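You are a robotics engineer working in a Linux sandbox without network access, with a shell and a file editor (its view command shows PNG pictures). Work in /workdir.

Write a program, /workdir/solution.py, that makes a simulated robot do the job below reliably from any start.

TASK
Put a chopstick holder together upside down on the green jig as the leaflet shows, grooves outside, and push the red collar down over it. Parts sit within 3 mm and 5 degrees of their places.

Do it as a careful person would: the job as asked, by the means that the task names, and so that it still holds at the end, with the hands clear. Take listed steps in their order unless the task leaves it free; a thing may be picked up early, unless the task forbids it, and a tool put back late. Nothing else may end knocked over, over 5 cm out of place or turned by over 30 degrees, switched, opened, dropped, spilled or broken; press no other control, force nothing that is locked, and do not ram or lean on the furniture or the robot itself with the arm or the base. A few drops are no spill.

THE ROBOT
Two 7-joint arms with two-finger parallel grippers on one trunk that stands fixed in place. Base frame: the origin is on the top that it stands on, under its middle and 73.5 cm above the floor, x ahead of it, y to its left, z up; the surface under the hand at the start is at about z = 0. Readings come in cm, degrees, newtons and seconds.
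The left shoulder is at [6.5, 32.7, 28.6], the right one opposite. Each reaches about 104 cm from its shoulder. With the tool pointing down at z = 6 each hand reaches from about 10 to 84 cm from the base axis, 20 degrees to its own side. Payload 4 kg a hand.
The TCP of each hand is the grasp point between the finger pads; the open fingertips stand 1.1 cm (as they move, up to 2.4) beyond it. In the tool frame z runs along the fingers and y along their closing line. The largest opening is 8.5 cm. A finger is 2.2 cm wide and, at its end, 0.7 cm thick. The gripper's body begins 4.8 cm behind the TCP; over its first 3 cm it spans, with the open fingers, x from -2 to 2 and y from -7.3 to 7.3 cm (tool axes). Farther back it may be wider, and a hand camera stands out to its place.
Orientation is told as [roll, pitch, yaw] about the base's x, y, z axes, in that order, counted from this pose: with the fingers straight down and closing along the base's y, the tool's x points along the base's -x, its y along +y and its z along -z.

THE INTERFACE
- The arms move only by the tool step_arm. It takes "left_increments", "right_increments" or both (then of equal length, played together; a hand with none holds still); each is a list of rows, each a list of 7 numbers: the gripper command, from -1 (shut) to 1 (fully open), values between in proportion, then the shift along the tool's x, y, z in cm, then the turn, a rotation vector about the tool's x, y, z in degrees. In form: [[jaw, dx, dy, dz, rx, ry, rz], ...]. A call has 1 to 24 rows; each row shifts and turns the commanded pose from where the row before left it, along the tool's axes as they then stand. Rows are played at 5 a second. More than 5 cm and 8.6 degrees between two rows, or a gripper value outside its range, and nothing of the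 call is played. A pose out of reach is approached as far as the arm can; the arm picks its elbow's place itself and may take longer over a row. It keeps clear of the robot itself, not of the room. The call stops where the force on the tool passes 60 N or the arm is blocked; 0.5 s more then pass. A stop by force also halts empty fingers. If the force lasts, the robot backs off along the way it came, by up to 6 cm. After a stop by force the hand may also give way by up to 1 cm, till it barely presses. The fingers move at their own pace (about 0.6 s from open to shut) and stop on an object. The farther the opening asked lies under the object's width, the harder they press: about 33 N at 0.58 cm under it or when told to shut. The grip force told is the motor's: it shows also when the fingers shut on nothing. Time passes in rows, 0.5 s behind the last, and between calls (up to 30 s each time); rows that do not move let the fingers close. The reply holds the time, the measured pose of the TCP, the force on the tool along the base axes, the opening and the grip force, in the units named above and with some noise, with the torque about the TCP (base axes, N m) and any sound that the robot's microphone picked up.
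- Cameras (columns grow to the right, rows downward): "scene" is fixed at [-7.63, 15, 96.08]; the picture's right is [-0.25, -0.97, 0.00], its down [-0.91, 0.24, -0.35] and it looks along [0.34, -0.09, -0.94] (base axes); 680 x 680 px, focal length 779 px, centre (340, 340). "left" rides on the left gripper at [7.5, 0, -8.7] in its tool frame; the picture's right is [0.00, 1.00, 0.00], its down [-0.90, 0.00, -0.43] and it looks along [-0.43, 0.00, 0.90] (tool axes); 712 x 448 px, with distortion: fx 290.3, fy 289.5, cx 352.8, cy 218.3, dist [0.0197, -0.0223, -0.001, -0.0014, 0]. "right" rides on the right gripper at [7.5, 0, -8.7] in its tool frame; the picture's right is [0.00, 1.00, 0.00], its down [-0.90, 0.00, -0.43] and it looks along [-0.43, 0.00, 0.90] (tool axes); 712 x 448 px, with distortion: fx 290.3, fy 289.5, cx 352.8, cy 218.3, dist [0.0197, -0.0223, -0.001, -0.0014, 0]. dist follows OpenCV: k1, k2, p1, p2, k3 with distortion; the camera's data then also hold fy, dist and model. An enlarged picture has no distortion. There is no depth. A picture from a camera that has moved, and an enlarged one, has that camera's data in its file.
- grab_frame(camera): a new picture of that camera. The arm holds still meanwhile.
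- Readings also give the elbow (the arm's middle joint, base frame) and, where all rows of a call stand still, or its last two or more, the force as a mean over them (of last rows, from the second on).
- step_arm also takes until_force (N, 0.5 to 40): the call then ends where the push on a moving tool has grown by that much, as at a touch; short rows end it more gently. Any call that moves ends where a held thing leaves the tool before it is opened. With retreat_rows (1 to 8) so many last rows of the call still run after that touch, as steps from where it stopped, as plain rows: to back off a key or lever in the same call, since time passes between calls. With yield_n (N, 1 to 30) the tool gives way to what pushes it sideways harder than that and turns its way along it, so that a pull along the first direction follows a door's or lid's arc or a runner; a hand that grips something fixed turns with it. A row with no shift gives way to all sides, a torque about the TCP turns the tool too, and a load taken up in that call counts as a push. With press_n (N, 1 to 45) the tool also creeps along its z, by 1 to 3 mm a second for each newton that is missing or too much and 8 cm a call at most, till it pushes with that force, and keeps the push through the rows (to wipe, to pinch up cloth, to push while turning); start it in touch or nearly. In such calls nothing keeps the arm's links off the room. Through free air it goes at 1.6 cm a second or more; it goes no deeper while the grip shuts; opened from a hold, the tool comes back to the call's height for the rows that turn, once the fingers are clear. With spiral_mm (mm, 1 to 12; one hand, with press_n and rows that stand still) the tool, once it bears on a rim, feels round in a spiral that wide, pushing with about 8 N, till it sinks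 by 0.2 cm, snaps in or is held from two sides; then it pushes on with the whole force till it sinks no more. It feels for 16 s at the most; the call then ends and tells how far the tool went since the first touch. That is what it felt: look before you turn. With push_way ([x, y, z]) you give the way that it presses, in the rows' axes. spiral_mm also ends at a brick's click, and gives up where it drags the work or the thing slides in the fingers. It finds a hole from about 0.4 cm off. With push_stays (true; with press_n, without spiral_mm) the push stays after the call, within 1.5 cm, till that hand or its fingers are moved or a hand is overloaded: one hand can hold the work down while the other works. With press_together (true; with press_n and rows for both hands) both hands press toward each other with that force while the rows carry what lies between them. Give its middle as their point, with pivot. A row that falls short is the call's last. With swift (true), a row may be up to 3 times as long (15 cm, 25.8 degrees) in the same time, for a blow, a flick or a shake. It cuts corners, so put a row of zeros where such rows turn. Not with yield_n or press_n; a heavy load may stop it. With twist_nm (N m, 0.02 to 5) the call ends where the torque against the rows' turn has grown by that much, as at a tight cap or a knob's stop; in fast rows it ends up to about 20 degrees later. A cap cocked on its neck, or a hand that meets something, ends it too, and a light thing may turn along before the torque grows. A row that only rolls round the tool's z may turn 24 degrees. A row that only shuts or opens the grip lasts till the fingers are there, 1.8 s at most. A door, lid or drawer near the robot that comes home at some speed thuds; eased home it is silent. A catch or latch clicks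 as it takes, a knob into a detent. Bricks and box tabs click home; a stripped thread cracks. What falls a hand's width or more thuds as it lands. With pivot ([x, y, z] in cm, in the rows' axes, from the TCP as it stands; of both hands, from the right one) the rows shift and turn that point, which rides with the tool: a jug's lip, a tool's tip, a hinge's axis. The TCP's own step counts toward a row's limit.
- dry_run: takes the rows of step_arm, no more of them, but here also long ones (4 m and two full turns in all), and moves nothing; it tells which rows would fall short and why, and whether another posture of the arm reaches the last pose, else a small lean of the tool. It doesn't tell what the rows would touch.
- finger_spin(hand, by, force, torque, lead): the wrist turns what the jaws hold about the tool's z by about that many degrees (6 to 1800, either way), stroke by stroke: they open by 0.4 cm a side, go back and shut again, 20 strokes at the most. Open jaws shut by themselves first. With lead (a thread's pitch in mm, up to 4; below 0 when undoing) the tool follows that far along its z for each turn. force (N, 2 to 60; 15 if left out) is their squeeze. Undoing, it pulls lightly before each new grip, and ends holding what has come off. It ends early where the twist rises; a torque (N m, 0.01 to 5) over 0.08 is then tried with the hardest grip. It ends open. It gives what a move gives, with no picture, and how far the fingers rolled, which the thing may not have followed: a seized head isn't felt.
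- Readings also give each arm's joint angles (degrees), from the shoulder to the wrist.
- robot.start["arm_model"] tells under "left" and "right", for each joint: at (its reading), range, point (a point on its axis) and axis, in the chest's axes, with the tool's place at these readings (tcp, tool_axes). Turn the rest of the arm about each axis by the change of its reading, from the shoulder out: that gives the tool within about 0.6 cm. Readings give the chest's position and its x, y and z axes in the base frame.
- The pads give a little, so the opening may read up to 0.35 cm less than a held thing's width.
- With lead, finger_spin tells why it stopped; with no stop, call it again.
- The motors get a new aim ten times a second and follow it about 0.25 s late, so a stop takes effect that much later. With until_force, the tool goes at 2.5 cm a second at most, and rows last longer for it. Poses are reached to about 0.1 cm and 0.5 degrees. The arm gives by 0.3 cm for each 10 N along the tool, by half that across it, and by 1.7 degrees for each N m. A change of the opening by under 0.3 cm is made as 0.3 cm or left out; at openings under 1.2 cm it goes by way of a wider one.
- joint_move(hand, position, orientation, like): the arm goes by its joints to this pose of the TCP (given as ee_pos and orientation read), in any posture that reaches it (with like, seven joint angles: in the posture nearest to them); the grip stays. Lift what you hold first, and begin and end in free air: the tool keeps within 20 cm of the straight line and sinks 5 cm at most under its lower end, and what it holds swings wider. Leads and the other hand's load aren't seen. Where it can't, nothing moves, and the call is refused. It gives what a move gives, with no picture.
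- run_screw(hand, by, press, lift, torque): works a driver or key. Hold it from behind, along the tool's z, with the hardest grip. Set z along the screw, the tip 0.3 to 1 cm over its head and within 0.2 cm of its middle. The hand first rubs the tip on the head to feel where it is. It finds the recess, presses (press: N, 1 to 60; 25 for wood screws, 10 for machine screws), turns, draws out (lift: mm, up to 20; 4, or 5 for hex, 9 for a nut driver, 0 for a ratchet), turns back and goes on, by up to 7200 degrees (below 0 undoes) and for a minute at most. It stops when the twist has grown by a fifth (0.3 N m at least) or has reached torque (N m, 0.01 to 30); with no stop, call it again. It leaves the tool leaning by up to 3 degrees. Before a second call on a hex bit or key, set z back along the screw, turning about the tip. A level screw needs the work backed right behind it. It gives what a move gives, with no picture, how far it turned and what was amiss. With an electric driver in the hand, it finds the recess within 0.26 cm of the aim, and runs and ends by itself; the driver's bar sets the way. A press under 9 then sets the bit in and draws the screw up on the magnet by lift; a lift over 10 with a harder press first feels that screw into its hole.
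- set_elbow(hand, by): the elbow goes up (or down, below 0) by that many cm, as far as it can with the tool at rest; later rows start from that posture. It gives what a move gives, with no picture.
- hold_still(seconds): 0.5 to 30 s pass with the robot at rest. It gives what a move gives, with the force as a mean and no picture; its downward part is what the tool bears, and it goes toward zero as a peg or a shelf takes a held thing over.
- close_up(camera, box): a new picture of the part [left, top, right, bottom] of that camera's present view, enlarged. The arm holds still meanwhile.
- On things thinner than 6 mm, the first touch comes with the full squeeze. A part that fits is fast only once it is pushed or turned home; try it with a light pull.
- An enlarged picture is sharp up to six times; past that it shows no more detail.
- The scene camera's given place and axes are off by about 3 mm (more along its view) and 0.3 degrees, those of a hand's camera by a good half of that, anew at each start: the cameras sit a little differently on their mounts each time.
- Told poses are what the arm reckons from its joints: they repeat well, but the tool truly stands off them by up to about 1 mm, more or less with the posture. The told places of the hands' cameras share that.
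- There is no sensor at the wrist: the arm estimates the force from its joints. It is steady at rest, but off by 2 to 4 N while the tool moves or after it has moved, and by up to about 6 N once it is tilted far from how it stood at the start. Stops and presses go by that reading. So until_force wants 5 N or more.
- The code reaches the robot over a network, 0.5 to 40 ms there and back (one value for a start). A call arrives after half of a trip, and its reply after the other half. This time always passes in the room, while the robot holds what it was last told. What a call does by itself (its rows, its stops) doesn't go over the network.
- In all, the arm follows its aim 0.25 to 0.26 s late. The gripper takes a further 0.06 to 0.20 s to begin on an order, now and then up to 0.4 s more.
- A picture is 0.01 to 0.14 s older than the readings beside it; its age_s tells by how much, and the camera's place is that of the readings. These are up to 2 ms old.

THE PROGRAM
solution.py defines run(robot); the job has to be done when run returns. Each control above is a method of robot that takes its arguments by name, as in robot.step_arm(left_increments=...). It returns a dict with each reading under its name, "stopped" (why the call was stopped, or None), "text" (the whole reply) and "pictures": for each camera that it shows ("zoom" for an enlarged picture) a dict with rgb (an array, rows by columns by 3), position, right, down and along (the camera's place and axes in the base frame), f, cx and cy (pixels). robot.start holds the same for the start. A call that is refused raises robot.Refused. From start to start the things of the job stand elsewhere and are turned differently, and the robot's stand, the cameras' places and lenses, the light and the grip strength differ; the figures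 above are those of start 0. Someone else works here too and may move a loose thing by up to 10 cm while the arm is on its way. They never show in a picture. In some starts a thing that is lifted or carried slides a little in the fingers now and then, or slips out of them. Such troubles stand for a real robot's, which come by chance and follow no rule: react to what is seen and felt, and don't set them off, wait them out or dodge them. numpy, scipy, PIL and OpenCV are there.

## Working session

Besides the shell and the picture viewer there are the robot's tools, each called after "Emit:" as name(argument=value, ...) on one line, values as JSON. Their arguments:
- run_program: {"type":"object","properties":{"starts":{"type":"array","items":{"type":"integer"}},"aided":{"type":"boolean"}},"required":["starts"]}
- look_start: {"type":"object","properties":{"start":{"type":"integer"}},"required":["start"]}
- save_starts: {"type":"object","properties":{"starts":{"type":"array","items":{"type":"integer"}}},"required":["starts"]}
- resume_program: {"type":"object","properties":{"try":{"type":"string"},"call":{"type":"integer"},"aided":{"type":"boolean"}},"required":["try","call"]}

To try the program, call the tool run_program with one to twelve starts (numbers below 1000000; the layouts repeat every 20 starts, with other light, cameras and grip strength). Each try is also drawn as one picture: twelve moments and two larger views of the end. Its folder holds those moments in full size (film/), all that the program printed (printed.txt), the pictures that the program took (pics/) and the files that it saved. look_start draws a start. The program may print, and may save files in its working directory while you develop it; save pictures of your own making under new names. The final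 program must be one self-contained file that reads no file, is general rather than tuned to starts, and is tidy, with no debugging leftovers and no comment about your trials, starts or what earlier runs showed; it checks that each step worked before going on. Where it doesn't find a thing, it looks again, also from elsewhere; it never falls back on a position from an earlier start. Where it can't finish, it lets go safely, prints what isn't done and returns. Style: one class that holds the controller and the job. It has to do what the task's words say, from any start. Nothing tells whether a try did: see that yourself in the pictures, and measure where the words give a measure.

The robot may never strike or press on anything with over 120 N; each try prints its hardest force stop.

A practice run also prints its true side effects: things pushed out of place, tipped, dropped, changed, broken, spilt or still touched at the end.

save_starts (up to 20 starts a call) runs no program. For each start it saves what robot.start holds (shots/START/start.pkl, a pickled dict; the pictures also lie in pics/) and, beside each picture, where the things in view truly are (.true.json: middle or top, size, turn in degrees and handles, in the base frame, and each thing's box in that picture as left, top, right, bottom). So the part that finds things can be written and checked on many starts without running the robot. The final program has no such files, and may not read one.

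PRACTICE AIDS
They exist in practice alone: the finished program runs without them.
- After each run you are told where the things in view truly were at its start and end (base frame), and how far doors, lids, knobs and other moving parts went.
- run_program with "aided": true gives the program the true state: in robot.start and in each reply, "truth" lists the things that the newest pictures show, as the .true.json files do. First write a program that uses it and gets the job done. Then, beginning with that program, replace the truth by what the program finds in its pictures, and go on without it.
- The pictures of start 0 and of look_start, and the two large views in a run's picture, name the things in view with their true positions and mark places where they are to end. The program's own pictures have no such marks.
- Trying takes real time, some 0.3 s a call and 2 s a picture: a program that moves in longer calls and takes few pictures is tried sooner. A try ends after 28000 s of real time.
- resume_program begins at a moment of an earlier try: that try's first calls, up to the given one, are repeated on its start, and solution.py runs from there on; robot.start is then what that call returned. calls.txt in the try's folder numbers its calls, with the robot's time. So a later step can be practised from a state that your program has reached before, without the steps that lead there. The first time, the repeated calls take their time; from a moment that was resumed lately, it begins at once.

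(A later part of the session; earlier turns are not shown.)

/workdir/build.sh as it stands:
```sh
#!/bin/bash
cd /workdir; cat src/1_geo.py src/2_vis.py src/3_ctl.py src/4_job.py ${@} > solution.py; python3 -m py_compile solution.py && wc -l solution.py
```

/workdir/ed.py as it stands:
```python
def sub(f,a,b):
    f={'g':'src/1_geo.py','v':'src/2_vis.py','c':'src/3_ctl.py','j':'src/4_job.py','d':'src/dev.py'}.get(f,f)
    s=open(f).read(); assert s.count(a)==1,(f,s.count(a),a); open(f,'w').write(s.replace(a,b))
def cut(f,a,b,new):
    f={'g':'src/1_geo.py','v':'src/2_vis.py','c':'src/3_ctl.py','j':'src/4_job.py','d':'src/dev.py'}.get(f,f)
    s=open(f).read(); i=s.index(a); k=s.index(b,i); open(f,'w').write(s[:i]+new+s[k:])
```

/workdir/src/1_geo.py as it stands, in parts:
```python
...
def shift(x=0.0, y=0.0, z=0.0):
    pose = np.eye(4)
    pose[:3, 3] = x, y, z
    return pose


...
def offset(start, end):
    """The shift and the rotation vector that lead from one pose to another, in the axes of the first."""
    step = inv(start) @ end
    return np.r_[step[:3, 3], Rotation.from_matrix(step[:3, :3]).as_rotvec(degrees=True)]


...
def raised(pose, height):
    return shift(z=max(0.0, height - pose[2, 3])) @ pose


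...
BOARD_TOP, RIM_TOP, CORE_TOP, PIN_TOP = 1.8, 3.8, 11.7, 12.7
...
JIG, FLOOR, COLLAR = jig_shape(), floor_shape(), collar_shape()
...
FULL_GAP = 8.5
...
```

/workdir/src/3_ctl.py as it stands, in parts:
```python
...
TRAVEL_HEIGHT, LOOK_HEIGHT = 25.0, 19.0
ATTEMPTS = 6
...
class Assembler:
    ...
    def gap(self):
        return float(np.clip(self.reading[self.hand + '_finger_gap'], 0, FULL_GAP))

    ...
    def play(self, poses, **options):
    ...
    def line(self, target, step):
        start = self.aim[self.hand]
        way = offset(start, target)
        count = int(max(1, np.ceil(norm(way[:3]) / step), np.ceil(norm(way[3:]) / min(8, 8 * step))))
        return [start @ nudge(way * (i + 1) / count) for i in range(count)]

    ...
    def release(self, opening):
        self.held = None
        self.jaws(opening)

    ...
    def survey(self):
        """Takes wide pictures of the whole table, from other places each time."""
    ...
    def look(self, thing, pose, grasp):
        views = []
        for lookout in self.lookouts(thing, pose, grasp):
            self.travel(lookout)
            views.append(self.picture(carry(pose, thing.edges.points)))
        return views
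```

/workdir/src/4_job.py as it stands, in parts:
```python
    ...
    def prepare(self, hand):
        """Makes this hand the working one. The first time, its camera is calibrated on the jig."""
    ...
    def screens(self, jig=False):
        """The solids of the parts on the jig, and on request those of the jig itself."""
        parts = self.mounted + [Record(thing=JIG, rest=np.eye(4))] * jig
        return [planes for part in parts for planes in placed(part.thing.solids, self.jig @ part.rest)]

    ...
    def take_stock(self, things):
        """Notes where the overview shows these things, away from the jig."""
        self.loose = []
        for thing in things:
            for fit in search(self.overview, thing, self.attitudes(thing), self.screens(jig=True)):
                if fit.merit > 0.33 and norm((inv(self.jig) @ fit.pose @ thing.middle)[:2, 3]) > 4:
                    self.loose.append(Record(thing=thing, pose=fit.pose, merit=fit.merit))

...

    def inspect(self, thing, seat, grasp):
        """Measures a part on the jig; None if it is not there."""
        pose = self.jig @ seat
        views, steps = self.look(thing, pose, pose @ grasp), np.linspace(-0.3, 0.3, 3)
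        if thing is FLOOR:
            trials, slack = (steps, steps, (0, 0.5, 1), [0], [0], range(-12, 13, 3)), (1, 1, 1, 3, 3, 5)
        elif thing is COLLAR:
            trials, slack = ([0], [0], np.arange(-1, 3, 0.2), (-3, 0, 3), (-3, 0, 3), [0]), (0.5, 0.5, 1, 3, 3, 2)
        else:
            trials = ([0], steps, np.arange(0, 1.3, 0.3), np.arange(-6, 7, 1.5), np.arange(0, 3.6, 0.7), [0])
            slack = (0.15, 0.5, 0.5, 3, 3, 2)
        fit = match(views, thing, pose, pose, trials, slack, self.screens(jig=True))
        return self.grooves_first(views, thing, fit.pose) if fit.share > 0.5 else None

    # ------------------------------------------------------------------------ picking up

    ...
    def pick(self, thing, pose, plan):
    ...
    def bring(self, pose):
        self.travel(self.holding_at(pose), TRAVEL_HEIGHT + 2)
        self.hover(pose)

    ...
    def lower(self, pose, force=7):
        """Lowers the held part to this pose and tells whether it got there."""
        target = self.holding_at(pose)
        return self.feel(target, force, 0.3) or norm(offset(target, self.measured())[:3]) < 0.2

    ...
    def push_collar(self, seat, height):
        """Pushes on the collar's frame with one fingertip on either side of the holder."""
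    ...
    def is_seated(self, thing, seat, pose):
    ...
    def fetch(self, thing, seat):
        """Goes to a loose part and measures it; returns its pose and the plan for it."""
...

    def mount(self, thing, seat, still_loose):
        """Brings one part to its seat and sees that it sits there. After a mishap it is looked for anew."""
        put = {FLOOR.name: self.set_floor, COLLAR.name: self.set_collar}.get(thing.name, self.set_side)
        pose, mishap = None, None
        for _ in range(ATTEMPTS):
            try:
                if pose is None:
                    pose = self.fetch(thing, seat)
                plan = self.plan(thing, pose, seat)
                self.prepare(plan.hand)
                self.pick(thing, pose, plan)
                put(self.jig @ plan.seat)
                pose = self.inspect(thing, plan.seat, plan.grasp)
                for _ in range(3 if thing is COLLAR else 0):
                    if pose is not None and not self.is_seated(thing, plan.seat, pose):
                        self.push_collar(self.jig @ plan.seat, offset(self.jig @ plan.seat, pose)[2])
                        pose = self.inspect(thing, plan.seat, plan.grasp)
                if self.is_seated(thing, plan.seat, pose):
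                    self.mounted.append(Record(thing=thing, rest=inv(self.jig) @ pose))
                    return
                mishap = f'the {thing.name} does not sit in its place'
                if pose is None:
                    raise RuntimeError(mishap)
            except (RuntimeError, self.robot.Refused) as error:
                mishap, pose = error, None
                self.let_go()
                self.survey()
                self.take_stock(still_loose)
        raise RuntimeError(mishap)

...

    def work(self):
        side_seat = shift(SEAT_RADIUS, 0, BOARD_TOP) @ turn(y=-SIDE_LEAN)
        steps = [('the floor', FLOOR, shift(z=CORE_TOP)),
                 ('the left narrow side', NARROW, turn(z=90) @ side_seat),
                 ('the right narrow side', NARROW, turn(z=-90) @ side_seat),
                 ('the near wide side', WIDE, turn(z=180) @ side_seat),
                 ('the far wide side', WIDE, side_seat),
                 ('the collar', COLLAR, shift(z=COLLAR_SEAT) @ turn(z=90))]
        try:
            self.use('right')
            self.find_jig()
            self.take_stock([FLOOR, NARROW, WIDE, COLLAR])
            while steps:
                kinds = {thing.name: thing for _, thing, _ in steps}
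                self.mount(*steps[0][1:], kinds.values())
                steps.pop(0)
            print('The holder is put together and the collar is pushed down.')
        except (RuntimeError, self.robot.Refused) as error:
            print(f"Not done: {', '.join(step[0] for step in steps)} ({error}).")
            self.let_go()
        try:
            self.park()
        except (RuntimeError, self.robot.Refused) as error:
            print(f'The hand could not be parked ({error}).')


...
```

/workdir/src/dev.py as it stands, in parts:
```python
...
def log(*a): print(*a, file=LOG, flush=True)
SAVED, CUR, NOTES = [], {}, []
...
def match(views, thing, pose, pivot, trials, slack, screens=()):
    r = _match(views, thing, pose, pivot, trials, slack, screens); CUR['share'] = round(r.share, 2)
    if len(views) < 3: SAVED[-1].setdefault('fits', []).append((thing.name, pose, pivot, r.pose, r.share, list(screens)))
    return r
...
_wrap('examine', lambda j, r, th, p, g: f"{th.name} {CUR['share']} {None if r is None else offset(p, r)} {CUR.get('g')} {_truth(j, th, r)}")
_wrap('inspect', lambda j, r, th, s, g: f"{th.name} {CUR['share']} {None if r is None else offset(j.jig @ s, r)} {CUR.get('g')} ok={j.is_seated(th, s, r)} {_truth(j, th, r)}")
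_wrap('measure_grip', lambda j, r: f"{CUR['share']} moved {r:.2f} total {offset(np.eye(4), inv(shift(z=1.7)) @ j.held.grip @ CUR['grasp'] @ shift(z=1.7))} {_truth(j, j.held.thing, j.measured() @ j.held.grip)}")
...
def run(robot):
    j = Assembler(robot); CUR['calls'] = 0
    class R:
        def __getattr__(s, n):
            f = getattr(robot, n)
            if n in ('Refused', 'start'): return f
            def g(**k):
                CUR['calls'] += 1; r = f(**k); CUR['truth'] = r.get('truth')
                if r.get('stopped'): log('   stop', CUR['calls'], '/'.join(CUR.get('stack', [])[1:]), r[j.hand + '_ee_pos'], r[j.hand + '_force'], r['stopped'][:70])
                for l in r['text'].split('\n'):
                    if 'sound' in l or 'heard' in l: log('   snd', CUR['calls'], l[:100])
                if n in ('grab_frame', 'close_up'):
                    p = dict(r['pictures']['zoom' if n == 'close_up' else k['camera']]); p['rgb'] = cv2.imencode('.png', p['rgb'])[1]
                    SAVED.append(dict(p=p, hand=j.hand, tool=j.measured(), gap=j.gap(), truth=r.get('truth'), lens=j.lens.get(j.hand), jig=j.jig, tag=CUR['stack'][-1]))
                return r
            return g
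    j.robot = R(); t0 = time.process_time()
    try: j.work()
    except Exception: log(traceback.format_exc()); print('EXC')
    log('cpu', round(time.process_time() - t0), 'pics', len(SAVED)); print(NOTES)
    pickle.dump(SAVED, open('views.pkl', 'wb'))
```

```bash
cd /workdir; cat > lg.sh <<'E'
#!/bin/bash
# lg.sh run [pattern]
grep -v " plan \| pick gap" runs/$1/log.txt | sed -e 's/\[ */[/g; s/  */ /g; s/ \]/]/g; s/narrow side/N/g; s/wide side/W/g; s/measure_grip/mg/; s/RuntimeError//' | cut -c1-${W:-190}
E
chmod +x lg.sh; ./lg.sh 012_start33 | head -50
```

```text
28 71s v8-8 l take_stock floo[22. 25. 2.]0.71 floo[23. 12. 0.]0.35 floo[35. 20. 2.]0.34 narr[34. -22. 7.]0.73 narr[34. 33. 7.]0.62 narr[34. 30. 7.]0.39 narr[33. -18. 7.]0.37 wide[34. -11. 7.
52 148s v12-14 r examine floor 0.66 [0.14 0. -0.04 -0.68 0. -0.17] None TRUE [-8.03 19.04 1.9] y-70.0 t0 err [0.03 -0.01 -0.05]
63 166s v14-15 r mg 0.78 moved 0.10 total [-0.08 0.03 -0.01 -0.03 0.62 0.03] TRUE [-0.03 0.04 15.] y-90.0 t1 err [0.01 -0.05 -0.08]
74 176s v15-17 r inspect floor 0.79 [-0.01 0. -0.07 -1.27 0.09 -0.39] None ok=True TRUE [-0.03 0.04 12.] y-90.0 t0 err [0.01 -0.04 -0.12]
99 228s v21-23 l examine N 0.82 [-0.13 0.13 -0.03 -0.99 0.44 -179.48] (0.01, 0.16) TRUE [4.04 27.5 7.1] y-90.0 t0 err [-0.03 -0.01 -0.03]
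 stop 107 pick [33.95, 34.28, 16.28] [-0.8, -0.3, -0.9] stopped in row 4 (left hand): the held thing left the tool; the comman
 !! 107 246.9 mount/pick ('the N slipped out of the fingers')
136 296s v31-31 r take_stock narr[34. 34. 7.]0.70 narr[34. -22. 7.]0.70 narr[34. -17. 7.]0.41 narr[33. -12. 7.]0.38 wide[34. -11. 7.]0.76 wide[34. 23. 7.]0.71 coll[22. -11. 1.]0.92
144 316s v31-33 l examine N 0.88 [-0.14 0.12 -0.08 -0.9 0.25 -179.89] (0.01, 0.16) TRUE [4.04 27.6 7.1] y-90.0 t0 err [-0.03 0. -0.09]
157 342s v33-34 l mg 0.88 moved 1.07 total [-0.04 0.04 0.98 -0.09 1.17 0.04] TRUE [0.14 3.9 10.7] y-180.0 t3 err [-0.06 -0.03 -0.12]
160 344s v34-35 l mg 0.89 moved 0.09 total [-0.1 0.09 1.02 -0.11 1.2 0.06] TRUE [0.04 3.9 11.6] y-180.0 t3 err [-0.12 -0.03 -0.14]
174 359s v35-37 l inspect N 0.93 [0.08 -0.16 -0.11 0.88 -0.01 -179.92] (0.16, 0.17) ok=False TRUE [0.24 2.9 7.7] y-180.0 t3 err [-0.07 0.04 -0.12]
185 380s v37-38 l mg 0.92 moved 0.29 total [-0.13 -0.05 0.21 -0.04 0.75 0.06] TRUE [0.04 3.9 11.6] y0.0 t3 err [0.04 0.03 -0.21]
188 382s v38-39 l mg 0.94 moved 0.14 total [-0.06 -0.04 0.11 -0.11 0.32 0.05] TRUE [-0.06 3.9 11.8] y0.0 t3 err [0.04 0.05 -0.16]
202 396s v39-41 l inspect N 0.92 [0.03 0.1 -0.06 0.43 0.05 -179.94] (0.01, 0.16) ok=False TRUE [-0.06 2.9 7.7] y0.0 t3 err [-0.03 0.02 -0.07]
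213 417s v41-42 l mg 0.88 moved 0.22 total [-0.17 0.07 0.1 -0.09 -0.06 0.06] TRUE [-0.06 3.9 11.6] y180.0 t3 err [-0.13 -0.01 -0.17]
227 432s v42-44 l inspect N 0.88 [0.05 -0.01 -0.08 0.13 -0.34 -0.01] (0.17, 0.14) ok=True TRUE [0.14 2.9 7.7] y-180.0 t3 err [-0.1 0.03 -0.08]
235 442s v44-46 l examine N 0.93 [0.01 0.06 -0.11 -0.49 0.17 -179.98] (0.01, 0.18) TRUE [4.04 -27.5 7.1] y-90.0 t0 err [0.03 0. -0.08]
 stop 241 pick [33.96, -22.33, 16.26] [-0.6, 1.1, -1.3] stopped in row 4 (left hand): the held thing left the tool; the comman
 !! 241 450.6 mount/pick ('the N slipped out of the fingers')
261 481s v51-51 r take_stock narr[34. -22. 7.]0.69 narr[22. 3. 7.]0.36 wide[34. 23. 7.]0.79 wide[34. -11. 7.]0.75 coll[22. -11. 1.]0.92
268 505s v51-53 r examine N 0.85 [0.02 0.07 -0.06 -0.16 0.14 -179.8] (0.03, 0.22) TRUE [3.97 -27.46 7.1] y-90.0 t0 err [0.07 -0.01 -0.08]
281 531s v53-54 r mg 0.94 moved 1.08 total [-0.09 -0.04 0.99 -0.08 1.25 0.04] TRUE [-0.13 -3.96 10.6] y-1.0 t3 err [0.09 -0.05 -0.06]
284 533s v54-55 r mg 0.92 moved 0.11 total [-0.15 -0.05 1.06 -0.12 1.51 0.11] TRUE [-0.13 -3.86 11.6] y0.0 t3 err [0.13 -0.1 -0.15]
298 548s v55-57 r inspect N 0.89 [0.03 -0.08 -0.08 -0.03 -0.26 -0.04] (0.27, 0.16) ok=True TRUE [-0.13 -2.86 7.7] y0.0 t3 err [0.04 -0.08 -0.09]
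306 567s v57-59 r examine W 0.86 [0.04 0.1 -0.01 -0.13 -0.39 179.7] (0.02, 0.15) TRUE [3.97 -16.96 7.1] y-90.0 t0 err [0.06 -0.04 -0.07]
319 592s v59-60 r mg 0.92 moved 0.11 total [-0.08 0.02 0.06 0.02 0.02 0.11] TRUE [-3.93 0.04 11.6] y-90.0 t3 err [0.03 -0.11 -0.16]
333 606s v60-62 r inspect W 0.92 [-0.07 0. -0.04 -4.91 -0.04 -179.86] (None, 0.4) ok=False TRUE [-3.23 0.04 7.7] y-90.0 t0 err [0.05 -0.04 -0.05]
344 627s v62-63 r mg 0.85 moved 0.13 total [0.01 -0.01 0.09 0.08 0.3 0.03] TRUE [-3.93 -0.16 11.7] y90.0 t3 err [0.06 0.08 -0.19]
358 641s v63-65 r inspect W 0.8 [0.01 0.03 -0.09 -0.1 -0.27 179.83] (0.01, 0.29) ok=False TRUE [-2.93 0.04 7.7] y90.0 t3 err [-0. -0.05 -0.1]
369 663s v65-66 r mg 0.89 moved 0.75 total [-0.11 0.05 0.62 -0.08 1.4 0.1] TRUE [-3.93 0.04 11.] y-90.0 t3 err [0.02 -0.03 -0.12]
372 665s v66-67 r mg 0.9 moved 0.11 total [-0.19 0.03 0.68 -0.05 1.54 0.21] TRUE [-4.03 0.04 11.7] y-90.0 t3 err [0.06 -0.07 -0.16]
386 679s v67-69 r inspect W 0.85 [-0.07 -0.03 -0.02 -0.25 -0.2 -179.96] (0.12, 0.41) ok=False TRUE [-2.93 0.04 7.7] y-90.0 t3 err [0.05 -0.02 -0.03]
397 700s v69-70 r mg 0.81 moved 0.14 total [0.04 -0.05 0.1 0.04 0.13 0.01] TRUE [-3.93 -0.06 11.6] y90.0 t3 err [0.02 0.05 -0.15]
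411 715s v70-72 r inspect W 0.81 [-0.01 0.04 -0.01 -0.13 -0.07 179.74] (0.01, 0.29) ok=False TRUE [-2.93 0.04 7.7] y90.0 t3 err [0.01 -0.07 -0.02]
422 736s v72-73 r mg 0.9 moved 0.22 total [-0.16 0.01 0.12 0.02 0.42 0.17] TRUE [-3.93 -0.06 11.5] y-90.0 t3 err [-0.01 -0.04 -0.1]
436 751s v73-75 r inspect W 0.76 [0.03 -0.05 -0.06 0.62 -0.63 -179.86] (0.13, 0.42) ok=False TRUE [-2.93 0.04 7.7] y-90.0 t3 err [0.01 -0.03 -0.07]
447 772s v75-76 r mg 0.85 moved 0.13 total [0.06 -0.04 0.11 -0.03 -0.05 0.01] TRUE [-3.93 -0.06 11.6] y90.0 t3 err [0.02 0.03 -0.17]
461 787s v76-78 r inspect W 0.77 [-0. 0.1 -0.04 -0.09 -0.3 179.79] (0.01, 0.28) ok=False TRUE [-2.93 -0.06 7.7] y90.0 t3 err [0.01 -0.02 -0.05]
 !! 461 787.1 mount ('the W does not sit in its place')
cpu 64 pics 78
```

```bash
cd /workdir && ./lg.sh 012_start34 | head -14; echo; ./lg.sh 012_start35 | sed -n 2,14p; echo; ./lg.sh 012_start36 | sed -n 11,40p
```

```text
28 71s v8-8 l take_stock floo[17. 25. 2.]0.69 floo[30. 1. 2.]0.38 narr[29. -21. 7.]0.68 narr[29. 34. 7.]0.65 narr[26. 28. 7.]0.40 narr[26. 23. 7.]0.35 wide[29. -11. 7.]0.67 wide[29. 23. 7.]0
52 157s v12-14 r examine floor 0.83 [0.03 -0.07 -0.27 0.23 -0.16 -0.07] None TRUE [-8.01 18.9 1.9] y-70.0 t0 err [-0.02 0.1 -0.08]
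63 173s v14-15 r mg 0.81 moved 0.05 total [-0.02 -0.02 0.03 0.1 0.25 -0.13] TRUE [0.09 -0.1 15.] y-90.0 t3 err [-0.04 0.07 -0.06]
74 184s v15-17 r inspect floor 0.87 [-0.06 0. -0.09 0.32 0.77 0.26] None ok=True TRUE [-0.11 -0.1 12.] y-90.0 t0 err [0.04 0.09 -0.14]
99 255s v21-23 l examine N 0.86 [0.06 -0.06 -0.13 0.44 -0.05 179.66] (0.01, 0.13) TRUE [3.92 27.42 7.1] y-90.0 t0 err [0.09 0.06 -0.11]
110 270s v23-24 l mg 0.93 moved 0.06 total [0.02 -0.01 0.01 0.11 0.21 -0.04] TRUE [0.02 3.92 11.6] y-180.0 t3 err [0.03 0.02 -0.09]
124 284s v24-26 l inspect N 0.88 [-0.02 0.02 -0.11 -0.04 0.05 -179.96] (0.14, 0.23) ok=False TRUE [-0.08 2.82 7.7] y-180.0 t3 err [0.07 0.08 -0.12]
137 315s v26-27 l mg 0.88 moved 0.21 total [0.15 -0. 0.08 0.13 0.21 -0.06] TRUE [0.12 3.92 11.6] y0.0 t3 err [0.05 -0. -0.1]
151 329s v27-29 l inspect N 0.92 [0.02 0.02 -0.14 -0.44 -0.09 179.98] (0.01, 0.18) ok=False TRUE [-0.08 2.82 7.7] y0.0 t3 err [0.07 0.09 -0.15]
164 361s v29-30 l mg 0.76 moved 0.20 total [0.14 -0.03 0.08 0.25 0.07 -0.09] TRUE [0.12 3.92 11.6] y-180.0 t3 err [0.05 -0.02 -0.12]
178 375s v30-32 l inspect N 0.91 [0.05 0.01 -0.12 0.74 0.11 -179.96] (0.14, 0.29) ok=False TRUE [-0.08 2.82 7.7] y180.0 t3 err [0.08 0.1 -0.12]
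191 406s v32-33 l mg 0.84 moved 0.18 total [0.15 -0.03 0.05 0.22 0.08 -0.04] TRUE [0.12 3.92 11.7] y0.0 t3 err [0.02 0.08 -0.19]
205 421s v33-35 l inspect N 0.91 [0.06 0. -0.1 0.78 0.09 -179.94] (0.01, 0.17) ok=False TRUE [-0.08 2.82 7.7] y0.0 t3 err [0.08 0.1 -0.1]
218 452s v35-36 l mg 0.87 moved 0.79 total [-0.19 -0.02 0.44 0.29 -2.06 -0.08] TRUE [0.12 3.92 11.6] y180.0 t3 err [-0.5 0.07 -0.49]

52 149s v12-14 r examine floor 0.72 [-0.05 -0.2 0.02 -1.02 -0.18 -0.07] None TRUE [-8.08 18.96 1.9] y-70.0 t0 err [0.05 0.04 -0.09]
63 167s v14-15 r mg 0.78 moved 0.11 total [0.1 0.01 0. -0.02 1.1 0.01] TRUE [0.02 0.06 15.1] y-90.0 t2 err [-0.03 -0.01 -0.13]
74 177s v15-17 r inspect floor 0.84 [0.01 -0.02 -0.09 -1.17 -0.08 -0.38] None ok=True TRUE [-0.08 -0.04 12.] y-90.0 t0 err [0.09 0.02 -0.14]
99 228s v21-23 l examine N 0.9 [0.09 -0.3 -0.2 0.25 0.17 -179.68] (0.02, 0.14) TRUE [3.92 27.57 7.1] y-90.0 t0 err [0.08 -0.07 -0.16]
112 254s v23-24 l mg 0.87 moved 0.19 total [0.12 0.08 -0.06 -0. 0.22 -0.07] TRUE [0.02 3.97 11.7] y-180.0 t3 err [0.1 -0.13 -0.11]
126 268s v24-26 l inspect N 0.84 [0.02 -0.05 -0.14 -0.03 0.03 -0.02] (0.17, 0.15) ok=True TRUE [0.02 3.07 7.7] y180.0 t3 err [0.03 -0.12 -0.14]
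135 295s v26-28 r examine N 0.88 [-0.04 0.24 -0.19 1.25 0.2 -178.77] (0.02, 0.16) TRUE [3.92 -27.54 7.1] y-90.0 t0 err [0.1 0.04 -0.01]
148 321s v28-29 r mg 0.88 moved 0.15 total [-0.14 -0.01 0.04 -0.05 0.04 0.16] TRUE [0.02 -4.04 11.6] y0.0 t3 err [0.09 0.06 -0.06]
162 335s v29-31 r inspect N 0.92 [0.06 0.03 -0.06 0.64 0.01 -179.85] (0.19, 0.28) ok=False TRUE [-0.08 -2.94 7.7] y0.0 t3 err [0.1 -0.01 -0.07]
175 366s v31-32 r mg 0.92 moved 0.14 total [-0.12 -0.03 0.06 -0.08 0.1 0.11] TRUE [0.02 -3.94 11.6] y180.0 t3 err [0.09 -0.01 -0.11]
189 381s v32-34 r inspect N 0.88 [0.13 -0.01 -0.12 1.08 0.03 -179.83] (0.01, 0.27) ok=False TRUE [-0.08 -2.94 7.7] y180.0 t3 err [0.06 -0.05 -0.13]
202 412s v34-35 r mg 0.95 moved 0.28 total [-0.25 -0. 0.11 -0.06 0.37 0.06] TRUE [0.02 -3.94 11.6] y0.0 t3 err [0.17 -0.03 -0.14]
205 414s v35-36 r mg 0.93 moved 0.06 total [-0.21 0.01 0.09 0.02 0.1 0.1] TRUE [-0.08 -4.04 11.7] y0.0 t3 err [0.07 0.05 -0.1]

148 299s v29-30 l mg 0.82 moved 0.13 total [-0.19 0.09 0.51 -0.15 1.24 -0.04] TRUE [0.02 4.14 11.6] y0.0 t3 err [-0.12 -0.24 -0.15]
162 314s v30-32 l inspect N 0.86 [-0.08 -0.04 -0.16 0.63 0.12 179.86] (0.01, 0.14) ok=False TRUE [0.02 3.14 7.7] y0.0 t3 err [-0.01 -0.23 -0.17]
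173 335s v32-33 l mg 0.89 moved 0.55 total [-0.01 -0.07 0.48 0.24 0.69 -0.1] TRUE [-0.08 4.04 11.1] y-179.0 t3 err [0. -0.18 -0.03]
176 338s v33-34 l mg 0.93 moved 0.23 total [-0.16 -0.09 0.61 0.04 1.36 -0.04] TRUE [0.02 4.14 11.6] y-180.0 t3 err [0.12 -0.24 -0.21]
190 352s v34-36 l inspect N 0.8 [0.04 0.02 -0.06 -0.29 -0.34 0.09] (0.24, 0.13) ok=True TRUE [-0.08 3.14 7.7] y-180.0 t3 err [0.01 -0.19 -0.07]
199 373s v36-38 r examine N 0.93 [-0.34 0.06 -0.15 0.36 0.14 179.44] (0.02, 0.22) TRUE [3.98 -27.42 7.1] y-90.0 t0 err [0.03 -0.05 -0.1]
212 400s v38-39 r mg 0.95 moved 0.07 total [-0.03 -0.06 -0.01 -0.03 0.07 0.01] TRUE [-0.02 -3.92 11.6] y0.0 t3 err [0.01 -0.06 -0.05]
226 414s v39-41 r inspect N 0.93 [-0.01 -0.05 -0.07 -0.06 -0.2 -0.06] (0.3, 0.17) ok=True TRUE [-0.12 -2.82 7.7] y0.0 t3 err [0.06 -0.07 -0.08]
234 432s v41-43 r examine W 0.82 [-0.1 0.09 -0.15 0.85 0.07 -177.11] (0.01, 0.17) TRUE [3.98 -16.92 7.1] y-90.0 t0 err [0.1 -0.02 -0.11]
247 457s v43-44 r mg 0.91 moved 0.10 total [-0.08 0.03 -0.03 -0.02 0.11 0.1] TRUE [-3.92 0.08 11.7] y-90.0 t3 err [-0.05 -0.11 -0.13]
261 471s v44-46 r inspect W 0.86 [-0.02 0. -0.03 -0.12 0.01 -179.79] (0.15, 0.31) ok=False TRUE [-2.92 0.08 7.7] y-90.0 t3 err [0.01 -0.07 -0.04]
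274 502s v46-47 r mg 0.96 moved 0.22 total [-0.18 0.01 0.09 -0.28 -0.01 0.18] TRUE [-3.92 -0.02 11.6] y90.0 t3 err [-0. -0.16 -0.11]
288 517s v47-49 r inspect W 0.88 [-0.04 0.04 -0.03 -0.18 -0.06 -179.9] (0.01, 0.41) ok=False TRUE [-2.92 0.08 7.7] y90.0 t3 err [0.02 -0.11 -0.04]
299 538s v49-50 r mg 0.83 moved 0.13 total [0.03 -0.06 0.09 -0.07 0.17 -0.02] TRUE [-3.92 -0.12 11.6] y-90.0 t3 err [0.04 0.06 -0.18]
313 554s v50-52 r inspect W 0.81 [-0.03 0.08 -0.07 -0.05 -0.24 179.84] (0.16, 0.31) ok=False TRUE [-2.92 -0.02 7.7] y-90.0 t3 err [0.02 -0.03 -0.08]
324 575s v52-53 r mg 0.97 moved 0.14 total [-0.12 -0. 0.03 -0.22 -0.02 0.15] TRUE [-3.92 -0.02 11.6] y90.0 t3 err [0.03 -0.15 -0.05]
338 589s v53-55 r inspect W 0.78 [-0.07 0.21 -0.05 0.4 -1.17 179.83] (0.01, 0.28) ok=False TRUE [-3.02 -0.02 7.7] y90.0 t3 err [0.13 -0.09 -0.06]
 stop 346 pick [32.43, 5.15, 17.68] [-0.5, -1.1, 0.1] stopped in row 3 (right hand): the held thing left the tool; the comma
 !! 346 608.1 mount/pick ('the W slipped out of the fingers')
375 680s v63-63 l take_stock wide[39. 23. 7.]0.78 coll[22. -18. 1.]0.88
382 698s v63-65 l examine W 0.84 [-0.23 -0.07 0.01 -1.57 -0.09 -179.68] (0.02, 0.13) TRUE [4.02 17.24 7.1] y-90.0 t0 err [0.02 -0.18 -0.06]
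395 722s v65-66 l mg 0.86 moved 0.08 total [-0. -0.06 0.03 -0.12 0.24 0.02] TRUE [-3.98 0.24 11.6] y-90.0 t3 err [-0.01 -0.21 -0.1]
 stop 398 set_side/lower [31.97, 6.57, 16.1] [-1.8, -1.5, 0.8] stopped in row 5 (left hand): the force on the tool changed by as much
402 729s v66-67 l mg 0.83 moved 0.05 total [0.01 -0.06 0.03 0.12 0.28 -0.03] TRUE [-3.68 0.24 11.6] y-90.0 t3 err [-0.01 -0.2 -0.07]
 stop 405 set_side/lower [31.95, 6.6, 16.08] [0.1, -1.0, -0.4] stopped in row 5 (left hand): the force on the tool changed by as much
409 735s v67-68 l mg 0.9 moved 0.06 total [-0.01 -0.06 0.08 0.19 0.19 -0.05] TRUE [-3.88 0.24 11.6] y-90.0 t3 err [-0.06 -0.24 -0.15]
 stop 412 set_side/lower [31.92, 6.56, 16.09] [-1.7, -0.8, 1.9] stopped in row 5 (left hand): the force on the tool changed by as much
416 741s v68-69 l mg 0.94 moved 0.02 total [-0.02 -0.05 0.09 0.22 0.21 -0.1] TRUE [-3.58 0.34 11.6] y-89.0 t2 err [-0.04 -0.28 -0.08]
 !! 417 742.4 mount/set_side ('the side does not go into the trough')
 stop 421 let_go/lower [39.27, 23.75, 15.49] [0.9, -1.3, 0.0] stopped in row 5 (left hand): the force on the tool changed by as much
```

```bash
cd /workdir && python3 - <<'E'
from ed import *
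cut('j','    def inspect(self','    # ------------------------------------------------------------------------ picking up','''    def inspect(self, thing, plan):
        """Measures a part on the jig; None if it is not there."""
        self.prepare(plan.hand)
        pose = self.jig @ plan.seat
        views, steps = self.look(thing, pose, pose @ plan.grasp), np.linspace(-0.3, 0.3, 3)
        if thing is FLOOR:
            trials, slack = (steps, steps, (-0.5, 0, 0.5, 1), [0], [0], range(-45, 45, 3)), (1, 1, 1, 3, 3, 5)
        elif thing is COLLAR:
            trials, slack = ([0], [0], np.arange(-1, 4.2, 0.2), (-3, 0, 3), (-3, 0, 3), [0]), (0.5, 0.5, 1, 3, 3, 2)
        else:
            trials = ([0], steps, np.arange(0, 1.3, 0.3), np.arange(-6, 7, 1.5), np.arange(0, 3.6, 0.7), [0])
            slack = (0.15, 0.5, 0.5, 3, 3, 2)
        fit = match(views, thing, pose, pose, trials, slack, self.screens(jig=True))
        bare_core = thing is FLOOR and fit.pose[2, 3] < CORE_TOP - 0.3
        return fit.pose if fit.share > 0.55 and not bare_core else None

''')
cut('j','    def mount(self','    def work(self','''    def is_done(self, thing, plan):
        """Looks at a seat and, if the collar is there, pushes it home; returns the part's pose and whether it sits."""
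        pose = self.inspect(thing, plan)
        for _ in range(3 if thing is COLLAR else 0):
            if pose is not None and not self.is_seated(thing, plan.seat, pose):
                self.push_collar(self.jig @ plan.seat, offset(self.jig @ plan.seat, pose)[2])
                pose = self.inspect(thing, plan)
        return pose, self.is_seated(thing, plan.seat, pose)

    def mount(self, thing, seat, still_loose):
        """Brings one part to its seat and sees that it sits there. After a mishap it is looked for anew."""
        put = {FLOOR.name: self.set_floor, COLLAR.name: self.set_collar}.get(thing.name, self.set_side)
        plan, mishap = None, None
        for attempt in range(ATTEMPTS + 1):
            try:
                pose, seated = self.is_done(thing, plan) if plan else (None, False)
                if seated:
                    return self.mounted.append(Record(thing=thing, rest=inv(self.jig) @ pose))
                if attempt == ATTEMPTS:
                    break
                if pose is None and attempt:
                    self.survey()
                    self.take_stock(still_loose)
                if pose is None:
                    pose = self.fetch(thing, seat)
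                plan = self.plan(thing, pose, seat)
                self.prepare(plan.hand)
                self.pick(thing, pose, plan)
                put(self.jig @ plan.seat)
                mishap = f'the {thing.name} does not sit in its place'
            except (RuntimeError, self.robot.Refused) as error:
                mishap = error
                self.let_go()
        raise RuntimeError(mishap)

    def let_go(self):
        """Sets down what the hand holds where it came from, and takes the hand up and away."""
        for _ in range(3):
            try:
                if self.held:
                    source, width = self.held.source, self.held.thing.width
                    self.bring(shift(z=3.5) @ source)
                    if self.lower(source):
                        self.release(width + 0.8)
            except (RuntimeError, self.robot.Refused):
                pass
        if self.held:
            self.lower(self.held.source)
        self.release(max(self.opening[self.hand], min(FULL_GAP, self.gap() + 0.8)))
        self.play(self.line(raised(self.aim[self.hand], TRAVEL_HEIGHT), 1.5))

''')
sub('d',"""lambda j, r, th, s, g: f"{th.name} {CUR['share']} {None if r is None else offset(j.jig @ s, r)} {CUR.get('g')} ok={j.is_seated(th, s, r)}""",
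"""lambda j, r, th, p: f"{th.name} {CUR['share']} {None if r is None else offset(j.jig @ p.seat, r)} ok={j.is_seated(th, p.seat, r)}""")
sub('d',"; print(NOTES)","; print([n.replace('the ', '')[:34] for n in NOTES])")
E
./build.sh src/dev.py
```

```text
1067 solution.py
```

Emit:
run_program(starts=[33,36,37,38,39,40,41,42], aided=true)

```text
start 33: the program ran to its end; ended at 572 s after 321 calls; force stops 0; side effects: none; picture: runs/013_start33/film.png
truly, at the start (base frame, cm): wide side middle [34.0, 23.0, 7.1], turned -90.0 degrees; narrow side middle [34.0, 33.5, 7.1], turned -90.0 degrees; wide side middle [34.0, -11.0, 7.1], turned -90.0 degrees; narrow side middle [34.0, -21.5, 7.1], turned -90.0 degrees; square floor middle [22.0, 25.0, 1.9], turned -70.0 degrees; red collar middle [21.6, -11.4, 0.8], turned -163.0 degrees; leaflet middle [55.0, -0.6, 13.3], turned -94.0 degrees; g clamp middle [59.0, 53.0, 1.3], turned -70.0 degrees
truly, at the end (base frame, cm): wide side middle [32.9, 6.0, 7.7], turned 90.0 degrees; narrow side middle [30.0, 8.9, 7.7], turned 180.0 degrees; wide side middle [27.1, 6.0, 7.7], turned -90.0 degrees; narrow side middle [30.0, 3.1, 7.7], turned 0.0 degrees; square floor middle [30.0, 6.0, 12.0], turned -90.0 degrees; red collar middle [30.0, 6.0, 10.3], turned -90.0 degrees
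The holder is put together and the collar is pushed down.
['collar slipped out of fingers']

start 36: the program ran to its end; ended at 654 s after 376 calls; force stops 0; side effects: none; picture: runs/013_start36/film.png
truly, at the start (base frame, cm): wide side middle [39.0, 23.0, 7.1], turned -90.0 degrees; narrow side middle [39.0, 33.5, 7.1], turned -90.0 degrees; wide side middle [39.0, -11.0, 7.1], turned -90.0 degrees; narrow side middle [39.0, -21.5, 7.1], turned -90.0 degrees; square floor middle [27.0, 25.0, 1.9], turned -70.0 degrees; red collar middle [22.3, -17.8, 0.8], turned -30.0 degrees; leaflet middle [58.9, 3.1, 13.3], turned -81.0 degrees
truly, at the end (base frame, cm): wide side middle [37.9, 6.0, 7.7], turned 90.0 degrees; narrow side middle [35.0, 8.9, 7.7], turned 180.0 degrees; wide side middle [32.1, 6.0, 7.7], turned -90.0 degrees; narrow side middle [35.0, 3.1, 7.7], turned 0.0 degrees; square floor middle [35.0, 6.0, 12.0], turned -90.0 degrees; red collar middle [35.0, 6.0, 10.3], turned -90.0 degrees
The holder is put together and the collar is pushed down.
['wide side slipped out of fingers', 'collar slipped out of fingers']

start 37: the program ran to its end; ended at 464 s after 268 calls; force stops 0; side effects: none; picture: runs/013_start37/film.png
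truly, at the start (base frame, cm): wide side middle [39.0, 13.0, 7.1], turned -90.0 degrees; narrow side middle [39.0, 23.5, 7.1], turned -90.0 degrees; wide side middle [39.0, -21.0, 7.1], turned -90.0 degrees; narrow side middle [39.0, -31.5, 7.1], turned -90.0 degrees; square floor middle [27.0, 15.0, 1.9], turned -70.0 degrees; red collar middle [15.1, -13.4, 0.8], turned -116.0 degrees; leaflet middle [56.2, -0.5, 13.3], turned -84.0 degrees
truly, at the end (base frame, cm): wide side middle [37.9, -4.0, 7.7], turned 90.0 degrees; narrow side middle [35.0, -1.1, 7.7], turned -180.0 degrees; wide side middle [32.1, -4.0, 7.7], turned -90.0 degrees; narrow side middle [35.0, -6.9, 7.7], turned 0.0 degrees; square floor middle [35.0, -4.0, 12.0], turned -90.0 degrees; red collar middle [35.0, -4.0, 10.3], turned -90.0 degrees
The holder is put together and the collar is pushed down.
[]

start 38: the program ran to its end; ended at 669 s after 373 calls; force stops 0; side effects: none; picture: runs/013_start38/film.png
truly, at the start (base frame, cm): wide side middle [39.0, 33.0, 7.1], turned -90.0 degrees; narrow side middle [39.0, 43.5, 7.1], turned -90.0 degrees; wide side middle [39.0, -1.0, 7.1], turned -90.0 degrees; narrow side middle [39.0, -11.5, 7.1], turned -90.0 degrees; square floor middle [27.0, 35.0, 1.9], turned -70.0 degrees; red collar middle [14.0, -5.5, 0.8], turned 113.0 degrees; leaflet middle [60.7, 21.9, 13.3], turned -100.0 degrees
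truly, at the end (base frame, cm): wide side middle [37.9, 16.0, 7.7], turned 90.0 degrees; narrow side middle [35.0, 18.9, 7.7], turned 180.0 degrees; wide side middle [32.1, 16.0, 7.7], turned -90.0 degrees; narrow side middle [35.0, 13.1, 7.7], turned 0.0 degrees; square floor middle [35.0, 16.0, 12.0], turned -90.0 degrees; red collar middle [35.0, 16.0, 10.3], turned 90.0 degrees
The holder is put together and the collar is pushed down.
['wide side slipped out of fingers', 'collar slipped out of fingers']

start 39: the program ran to its end; ended at 446 s after 271 calls; force stops 0; side effects: none; picture: runs/013_start39/film.png
truly, at the start (base frame, cm): wide side middle [34.0, 23.0, 7.1], turned -90.0 degrees; narrow side middle [34.0, 33.5, 7.1], turned -90.0 degrees; wide side middle [34.0, -11.0, 7.1], turned -90.0 degrees; narrow side middle [34.0, -21.5, 7.1], turned -90.0 degrees; square floor middle [22.0, 25.0, 1.9], turned -70.0 degrees; red collar middle [20.2, -21.8, 0.8], turned 121.0 degrees; leaflet middle [52.3, 7.9, 13.3], turned -100.0 degrees
truly, at the end (base frame, cm): wide side middle [32.9, 6.0, 7.7], turned 90.0 degrees; narrow side middle [30.0, 8.9, 7.7], turned 180.0 degrees; wide side middle [27.1, 6.0, 7.7], turned -90.0 degrees; narrow side middle [30.0, 3.1, 7.7], turned 0.0 degrees; square floor middle [30.0, 6.0, 12.0], turned -90.0 degrees; red collar middle [30.0, 6.0, 10.3], turned 90.0 degrees
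The holder is put together and the collar is pushed down.
[]

start 40: the program ran to its end; ended at 489 s after 268 calls; force stops 0; side effects: none; picture: runs/013_start40/film.png
truly, at the start (base frame, cm): wide side middle [34.0, 18.0, 7.1], turned -90.0 degrees; narrow side middle [34.0, 28.5, 7.1], turned -90.0 degrees; wide side middle [34.0, -16.0, 7.1], turned -90.0 degrees; narrow side middle [34.0, -26.5, 7.1], turned -90.0 degrees; square floor middle [22.0, 20.0, 1.9], turned -70.0 degrees; red collar middle [6.6, -13.1, 0.8], turned 19.0 degrees; leaflet middle [50.4, -6.7, 13.3], turned -93.0 degrees; g clamp middle [59.0, 48.0, 1.3], turned -70.0 degrees
truly, at the end (base frame, cm): wide side middle [32.9, 1.0, 7.7], turned 90.0 degrees; narrow side middle [30.0, 3.9, 7.7], turned 180.0 degrees; wide side middle [27.1, 1.0, 7.7], turned -90.0 degrees; narrow side middle [30.0, -1.9, 7.7], turned 0.0 degrees; square floor middle [30.0, 1.0, 12.0], turned -90.0 degrees; red collar middle [30.0, 1.0, 10.4], turned 90.0 degrees
The holder is put together and the collar is pushed down.
[]

start 41: the program ran to its end; ended at 632 s after 355 calls; force stops 0; side effects: none; picture: runs/013_start41/film.png
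truly, at the start (base frame, cm): wide side middle [39.0, 13.0, 7.1], turned -90.0 degrees; narrow side middle [39.0, 23.5, 7.1], turned -90.0 degrees; wide side middle [39.0, -21.0, 7.1], turned -90.0 degrees; narrow side middle [39.0, -31.5, 7.1], turned -90.0 degrees; square floor middle [27.0, 15.0, 1.9], turned -70.0 degrees; red collar middle [16.6, -14.1, 0.8], turned -38.0 degrees; leaflet middle [59.0, -11.7, 13.3], turned -86.0 degrees
truly, at the end (base frame, cm): wide side middle [37.9, -4.0, 7.7], turned 90.0 degrees; narrow side middle [35.0, -1.1, 7.7], turned 180.0 degrees; wide side middle [32.1, -4.0, 7.7], turned -90.0 degrees; narrow side middle [35.0, -6.9, 7.7], turned 0.0 degrees; square floor middle [35.0, -4.0, 12.0], turned -90.0 degrees; red collar middle [35.0, -4.0, 10.4], turned -90.0 degrees
The holder is put together and the collar is pushed down.
['wide side slipped out of fingers']

start 42: the program ran to its end; ended at 469 s after 282 calls; force stops 0; side effects: none; picture: runs/013_start42/film.png
truly, at the start (base frame, cm): wide side middle [34.0, 38.0, 7.1], turned -90.0 degrees; narrow side middle [34.0, 48.5, 7.1], turned -90.0 degrees; wide side middle [34.0, 4.0, 7.1], turned -90.0 degrees; narrow side middle [34.0, -6.5, 7.1], turned -90.0 degrees; square floor middle [22.0, 40.0, 1.9], turned -70.0 degrees; red collar middle [12.5, -0.8, 0.8], turned 103.0 degrees; leaflet middle [56.8, 27.9, 13.3], turned -95.0 degrees; g clamp middle [59.0, 68.0, 1.3], turned -70.0 degrees; glue bottle middle [60.0, -23.0, 8.8], turned -105.0 degrees
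truly, at the end (base frame, cm): wide side middle [33.0, 21.0, 7.7], turned 90.0 degrees; narrow side middle [30.0, 23.9, 7.7], turned 180.0 degrees; wide side middle [27.1, 21.0, 7.7], turned -90.0 degrees; narrow side middle [30.0, 18.1, 7.7], turned 0.0 degrees; square floor middle [30.0, 21.0, 12.0], turned -90.0 degrees; red collar middle [30.0, 21.0, 10.4], turned 90.0 degrees
The holder is put together and the collar is pushed down.
[]
```

```bash
cd /workdir; for s in 33 36 37 38 39 40 41 42; do echo "== $s"; W=150 ./lg.sh 013_start$s | grep "stop\|!!\|snd\|None None\|ok=False\|cpu\|collar" | grep -v take_stock | cut -c1-140; done
```

```text
== 33
240 420s v42-44 l examine collar 0.99 [0.07 0.12 -0.03 -0.11 -0.29 -0.04] (0.01, 0.12) TRUE [-8.38 -17.4 0.8] y-163.0 t0 err [0.04 0.03 -0.1
 stop 246 pick [27.78, -9.52, 5.47] [-0.5, 0.1, -0.5] stopped in row 4 (left hand): the held thing left the tool; the comman
 !! 246 429.1 mount/pick ('the collar slipped out of the fingers')
255 441s v44-46 l inspect collar 0.23 None ok=False 
290 508s v54-56 r examine collar 1.0 [0.08 -0.04 -0.01 -0.23 -0.14 0.02] (0.01, 0.12) TRUE [-8.24 -17.26 0.8] y-163.0 t0 err [-0.01 -0.06 -0
319 557s v58-60 r inspect collar 0.98 [-0. 0. -0.1 -0.36 0.1 -0.01] ok=True TRUE [-0.04 0.04 10.3] y-90.0 t0 err [0.04 -0.04 -0.]
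cpu 36 pics 60
== 36
239 434s v41-43 l inspect W 0.9 [-0.05 -0.05 0.3 -5.58 0.04 0.2] ok=False TRUE [2.91 0.73 8.] y90.0 t6 err [-0.05 -0.19 -0.04]
 stop 247 pick [37.49, 7.81, 17.91] [0.2, -0.9, -2.3] stopped in row 4 (left hand): the held thing left the tool; the comman
 !! 247 451.6 mount/pick ('the W slipped out of the fingers')
255 459s v43-45 l inspect W 0.84 [0.06 -0.02 1.42 -3.1 -0.52 -0.12] ok=False TRUE [2.91 0.53 9.2] y90.0 t4 err [-0.06 -0.22 -0.09]
290 507s v48-50 l examine collar 0.97 [-0.03 0.16 0.04 0.38 -0.34 0.18] (0.02, 0.12) TRUE [-12.69 -23.57 0.8] y-30.0 t0 err [-0.14 -0.26 -0.
 stop 297 set_collar/bring/travel [16.61, -14.78, 27.0] [1.3, -0.1, -0.7] stopped in row 8 (left hand): the held thing left the tool; the co
 snd 297 heard: thud
 !! 297 518.5 mount/set_collar/bring/travel ('the collar slipped out of the fingers')
306 531s v50-52 l inspect collar 0.21 None ok=False 
342 607s v60-62 l examine collar 0.87 [0.01 0.2 -0.02 0.32 -0.42 0.17] (0.02, 0.12) TRUE [-12.59 -23.17 0.8] y-38.0 t0 err [-0.16 -0.18 -0.0
374 648s v65-67 l inspect collar 0.96 [0.05 0.01 -0.14 -0.4 -0.18 -0.01] ok=True TRUE [0.01 0.23 10.3] y-90.0 t0 err [-0.03 -0.17 -0.04]
cpu 36 pics 67
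== 37
237 422s v41-43 l examine collar 0.98 [-0.16 0.02 -0.42 -0.31 0.11 0.63] (0.02, 0.14) TRUE [-19.81 -9.37 0.8] y-116.0 t0 err [-0.07 0.03 -0.
266 457s v45-47 l inspect collar 0.91 [0.02 0. -0.16 -0.21 0.05 0.09] ok=True TRUE [0.09 0.03 10.3] y-90.0 t0 err [-0.1 -0.03 -0.06]
cpu 27 pics 47
== 38
 !! 217 399.6 mount/pick ('the W slipped out of the fingers')
226 415s v39-41 l inspect W 0.43 None ok=False 
299 543s v55-57 l examine collar 0.98 [-0.02 -0.05 -0.05 -0.08 0.03 -0.32] (0.02, 0.09) TRUE [-21.03 -21.46 0.8] y113.0 t0 err [0.02 0.03 -0
 stop 307 set_collar/bring/travel [18.64, 2.82, 27.04] [-1.3, 1.9, -0.1] stopped (left hand): the held thing left the tool; the commanded po
 snd 307 heard: thud
 !! 307 557.2 mount/set_collar/bring/travel ('the collar slipped out of the fingers')
316 568s v57-59 l inspect collar 0.2 None ok=False 
342 617s v64-66 r examine collar 0.98 [0.05 -0.06 -0.06 -0.25 -0.13 0.1] (0.02, 0.09) TRUE [-14.88 -19.43 0.8] y109.0 t0 err [0.03 0.01 -0.1
371 654s v68-70 r inspect collar 0.96 [0.02 0.01 -0.12 -0.5 0.23 -0.02] ok=True TRUE [-0.08 -0.03 10.3] y90.0 t0 err [0.06 0.05 -0.02]
cpu 44 pics 70
== 39
240 403s v42-44 l examine collar 0.99 [-0.17 0.31 -0.27 0.2 0.11 0.15] (0.02, 0.09) TRUE [-9.9 -27.73 0.8] y121.0 t0 err [0.12 -0.03 -0.05]
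269 439s v46-48 l inspect collar 0.89 [-0.01 0.03 -0.16 -0.34 -0. 0.02] ok=True TRUE [-0.1 0.07 10.3] y90.0 t0 err [0.07 -0.09 -0.06]
cpu 28 pics 48
== 40
237 438s v41-43 l examine collar 0.97 [-0.28 -0.07 0.16 -0.23 0.48 0.03] (0.02, 0.14) TRUE [-23.48 -14.09 0.8] y19.0 t0 err [0. -0.01 -0.06]
266 473s v45-47 l inspect collar 0.86 [0.03 0.01 -0.11 -0.02 0.1 0.07] ok=True TRUE [-0.08 0.01 10.4] y90.0 t0 err [0.04 0.01 -0.11]
cpu 28 pics 47
== 41
 stop 215 pick [38.96, 12.23, 16.29] [0.4, 1.4, -0.2] stopped in row 3 (right hand): the held thing left the tool; the comma
 !! 215 394.5 mount/pick ('the W slipped out of the fingers')
224 412s v40-42 r inspect W 0.46 None ok=False 
286 535s v53-55 l inspect W 0.77 [0.01 0.04 0.25 5.77 -0.17 0.09] ok=False TRUE [2.91 -0.54 8.] y90.0 t6 err [0. 0.02 -0.09]
321 584s v58-60 l examine collar 0.96 [-0.04 -0.2 0.06 0.1 -0.19 0.06] (0.01, 0.08) TRUE [-18.39 -10.14 0.8] y-38.0 t0 err [0. 0.06 0.]
353 625s v63-65 l inspect collar 0.91 [-0.02 0. -0.12 0.12 -0.08 -0.02] ok=True TRUE [0.01 -0.04 10.4] y-90.0 t0 err [-0.01 0.05 -0.12]
cpu 37 pics 65
== 42
251 428s v44-46 r examine collar 0.97 [-0.07 -0.15 -0.05 -0.03 0.06 -0.01] (0.01, 0.16) TRUE [-17.42 -21.78 0.8] y103.0 t0 err [-0.05 -0.04 
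280 463s v48-50 r inspect collar 0.95 [0.01 -0.01 -0.14 -0.35 0.03 -0.] ok=True TRUE [0.08 0.02 10.4] y90.0 t0 err [-0.07 -0.02 -0.14]
cpu 30 pics 50
```

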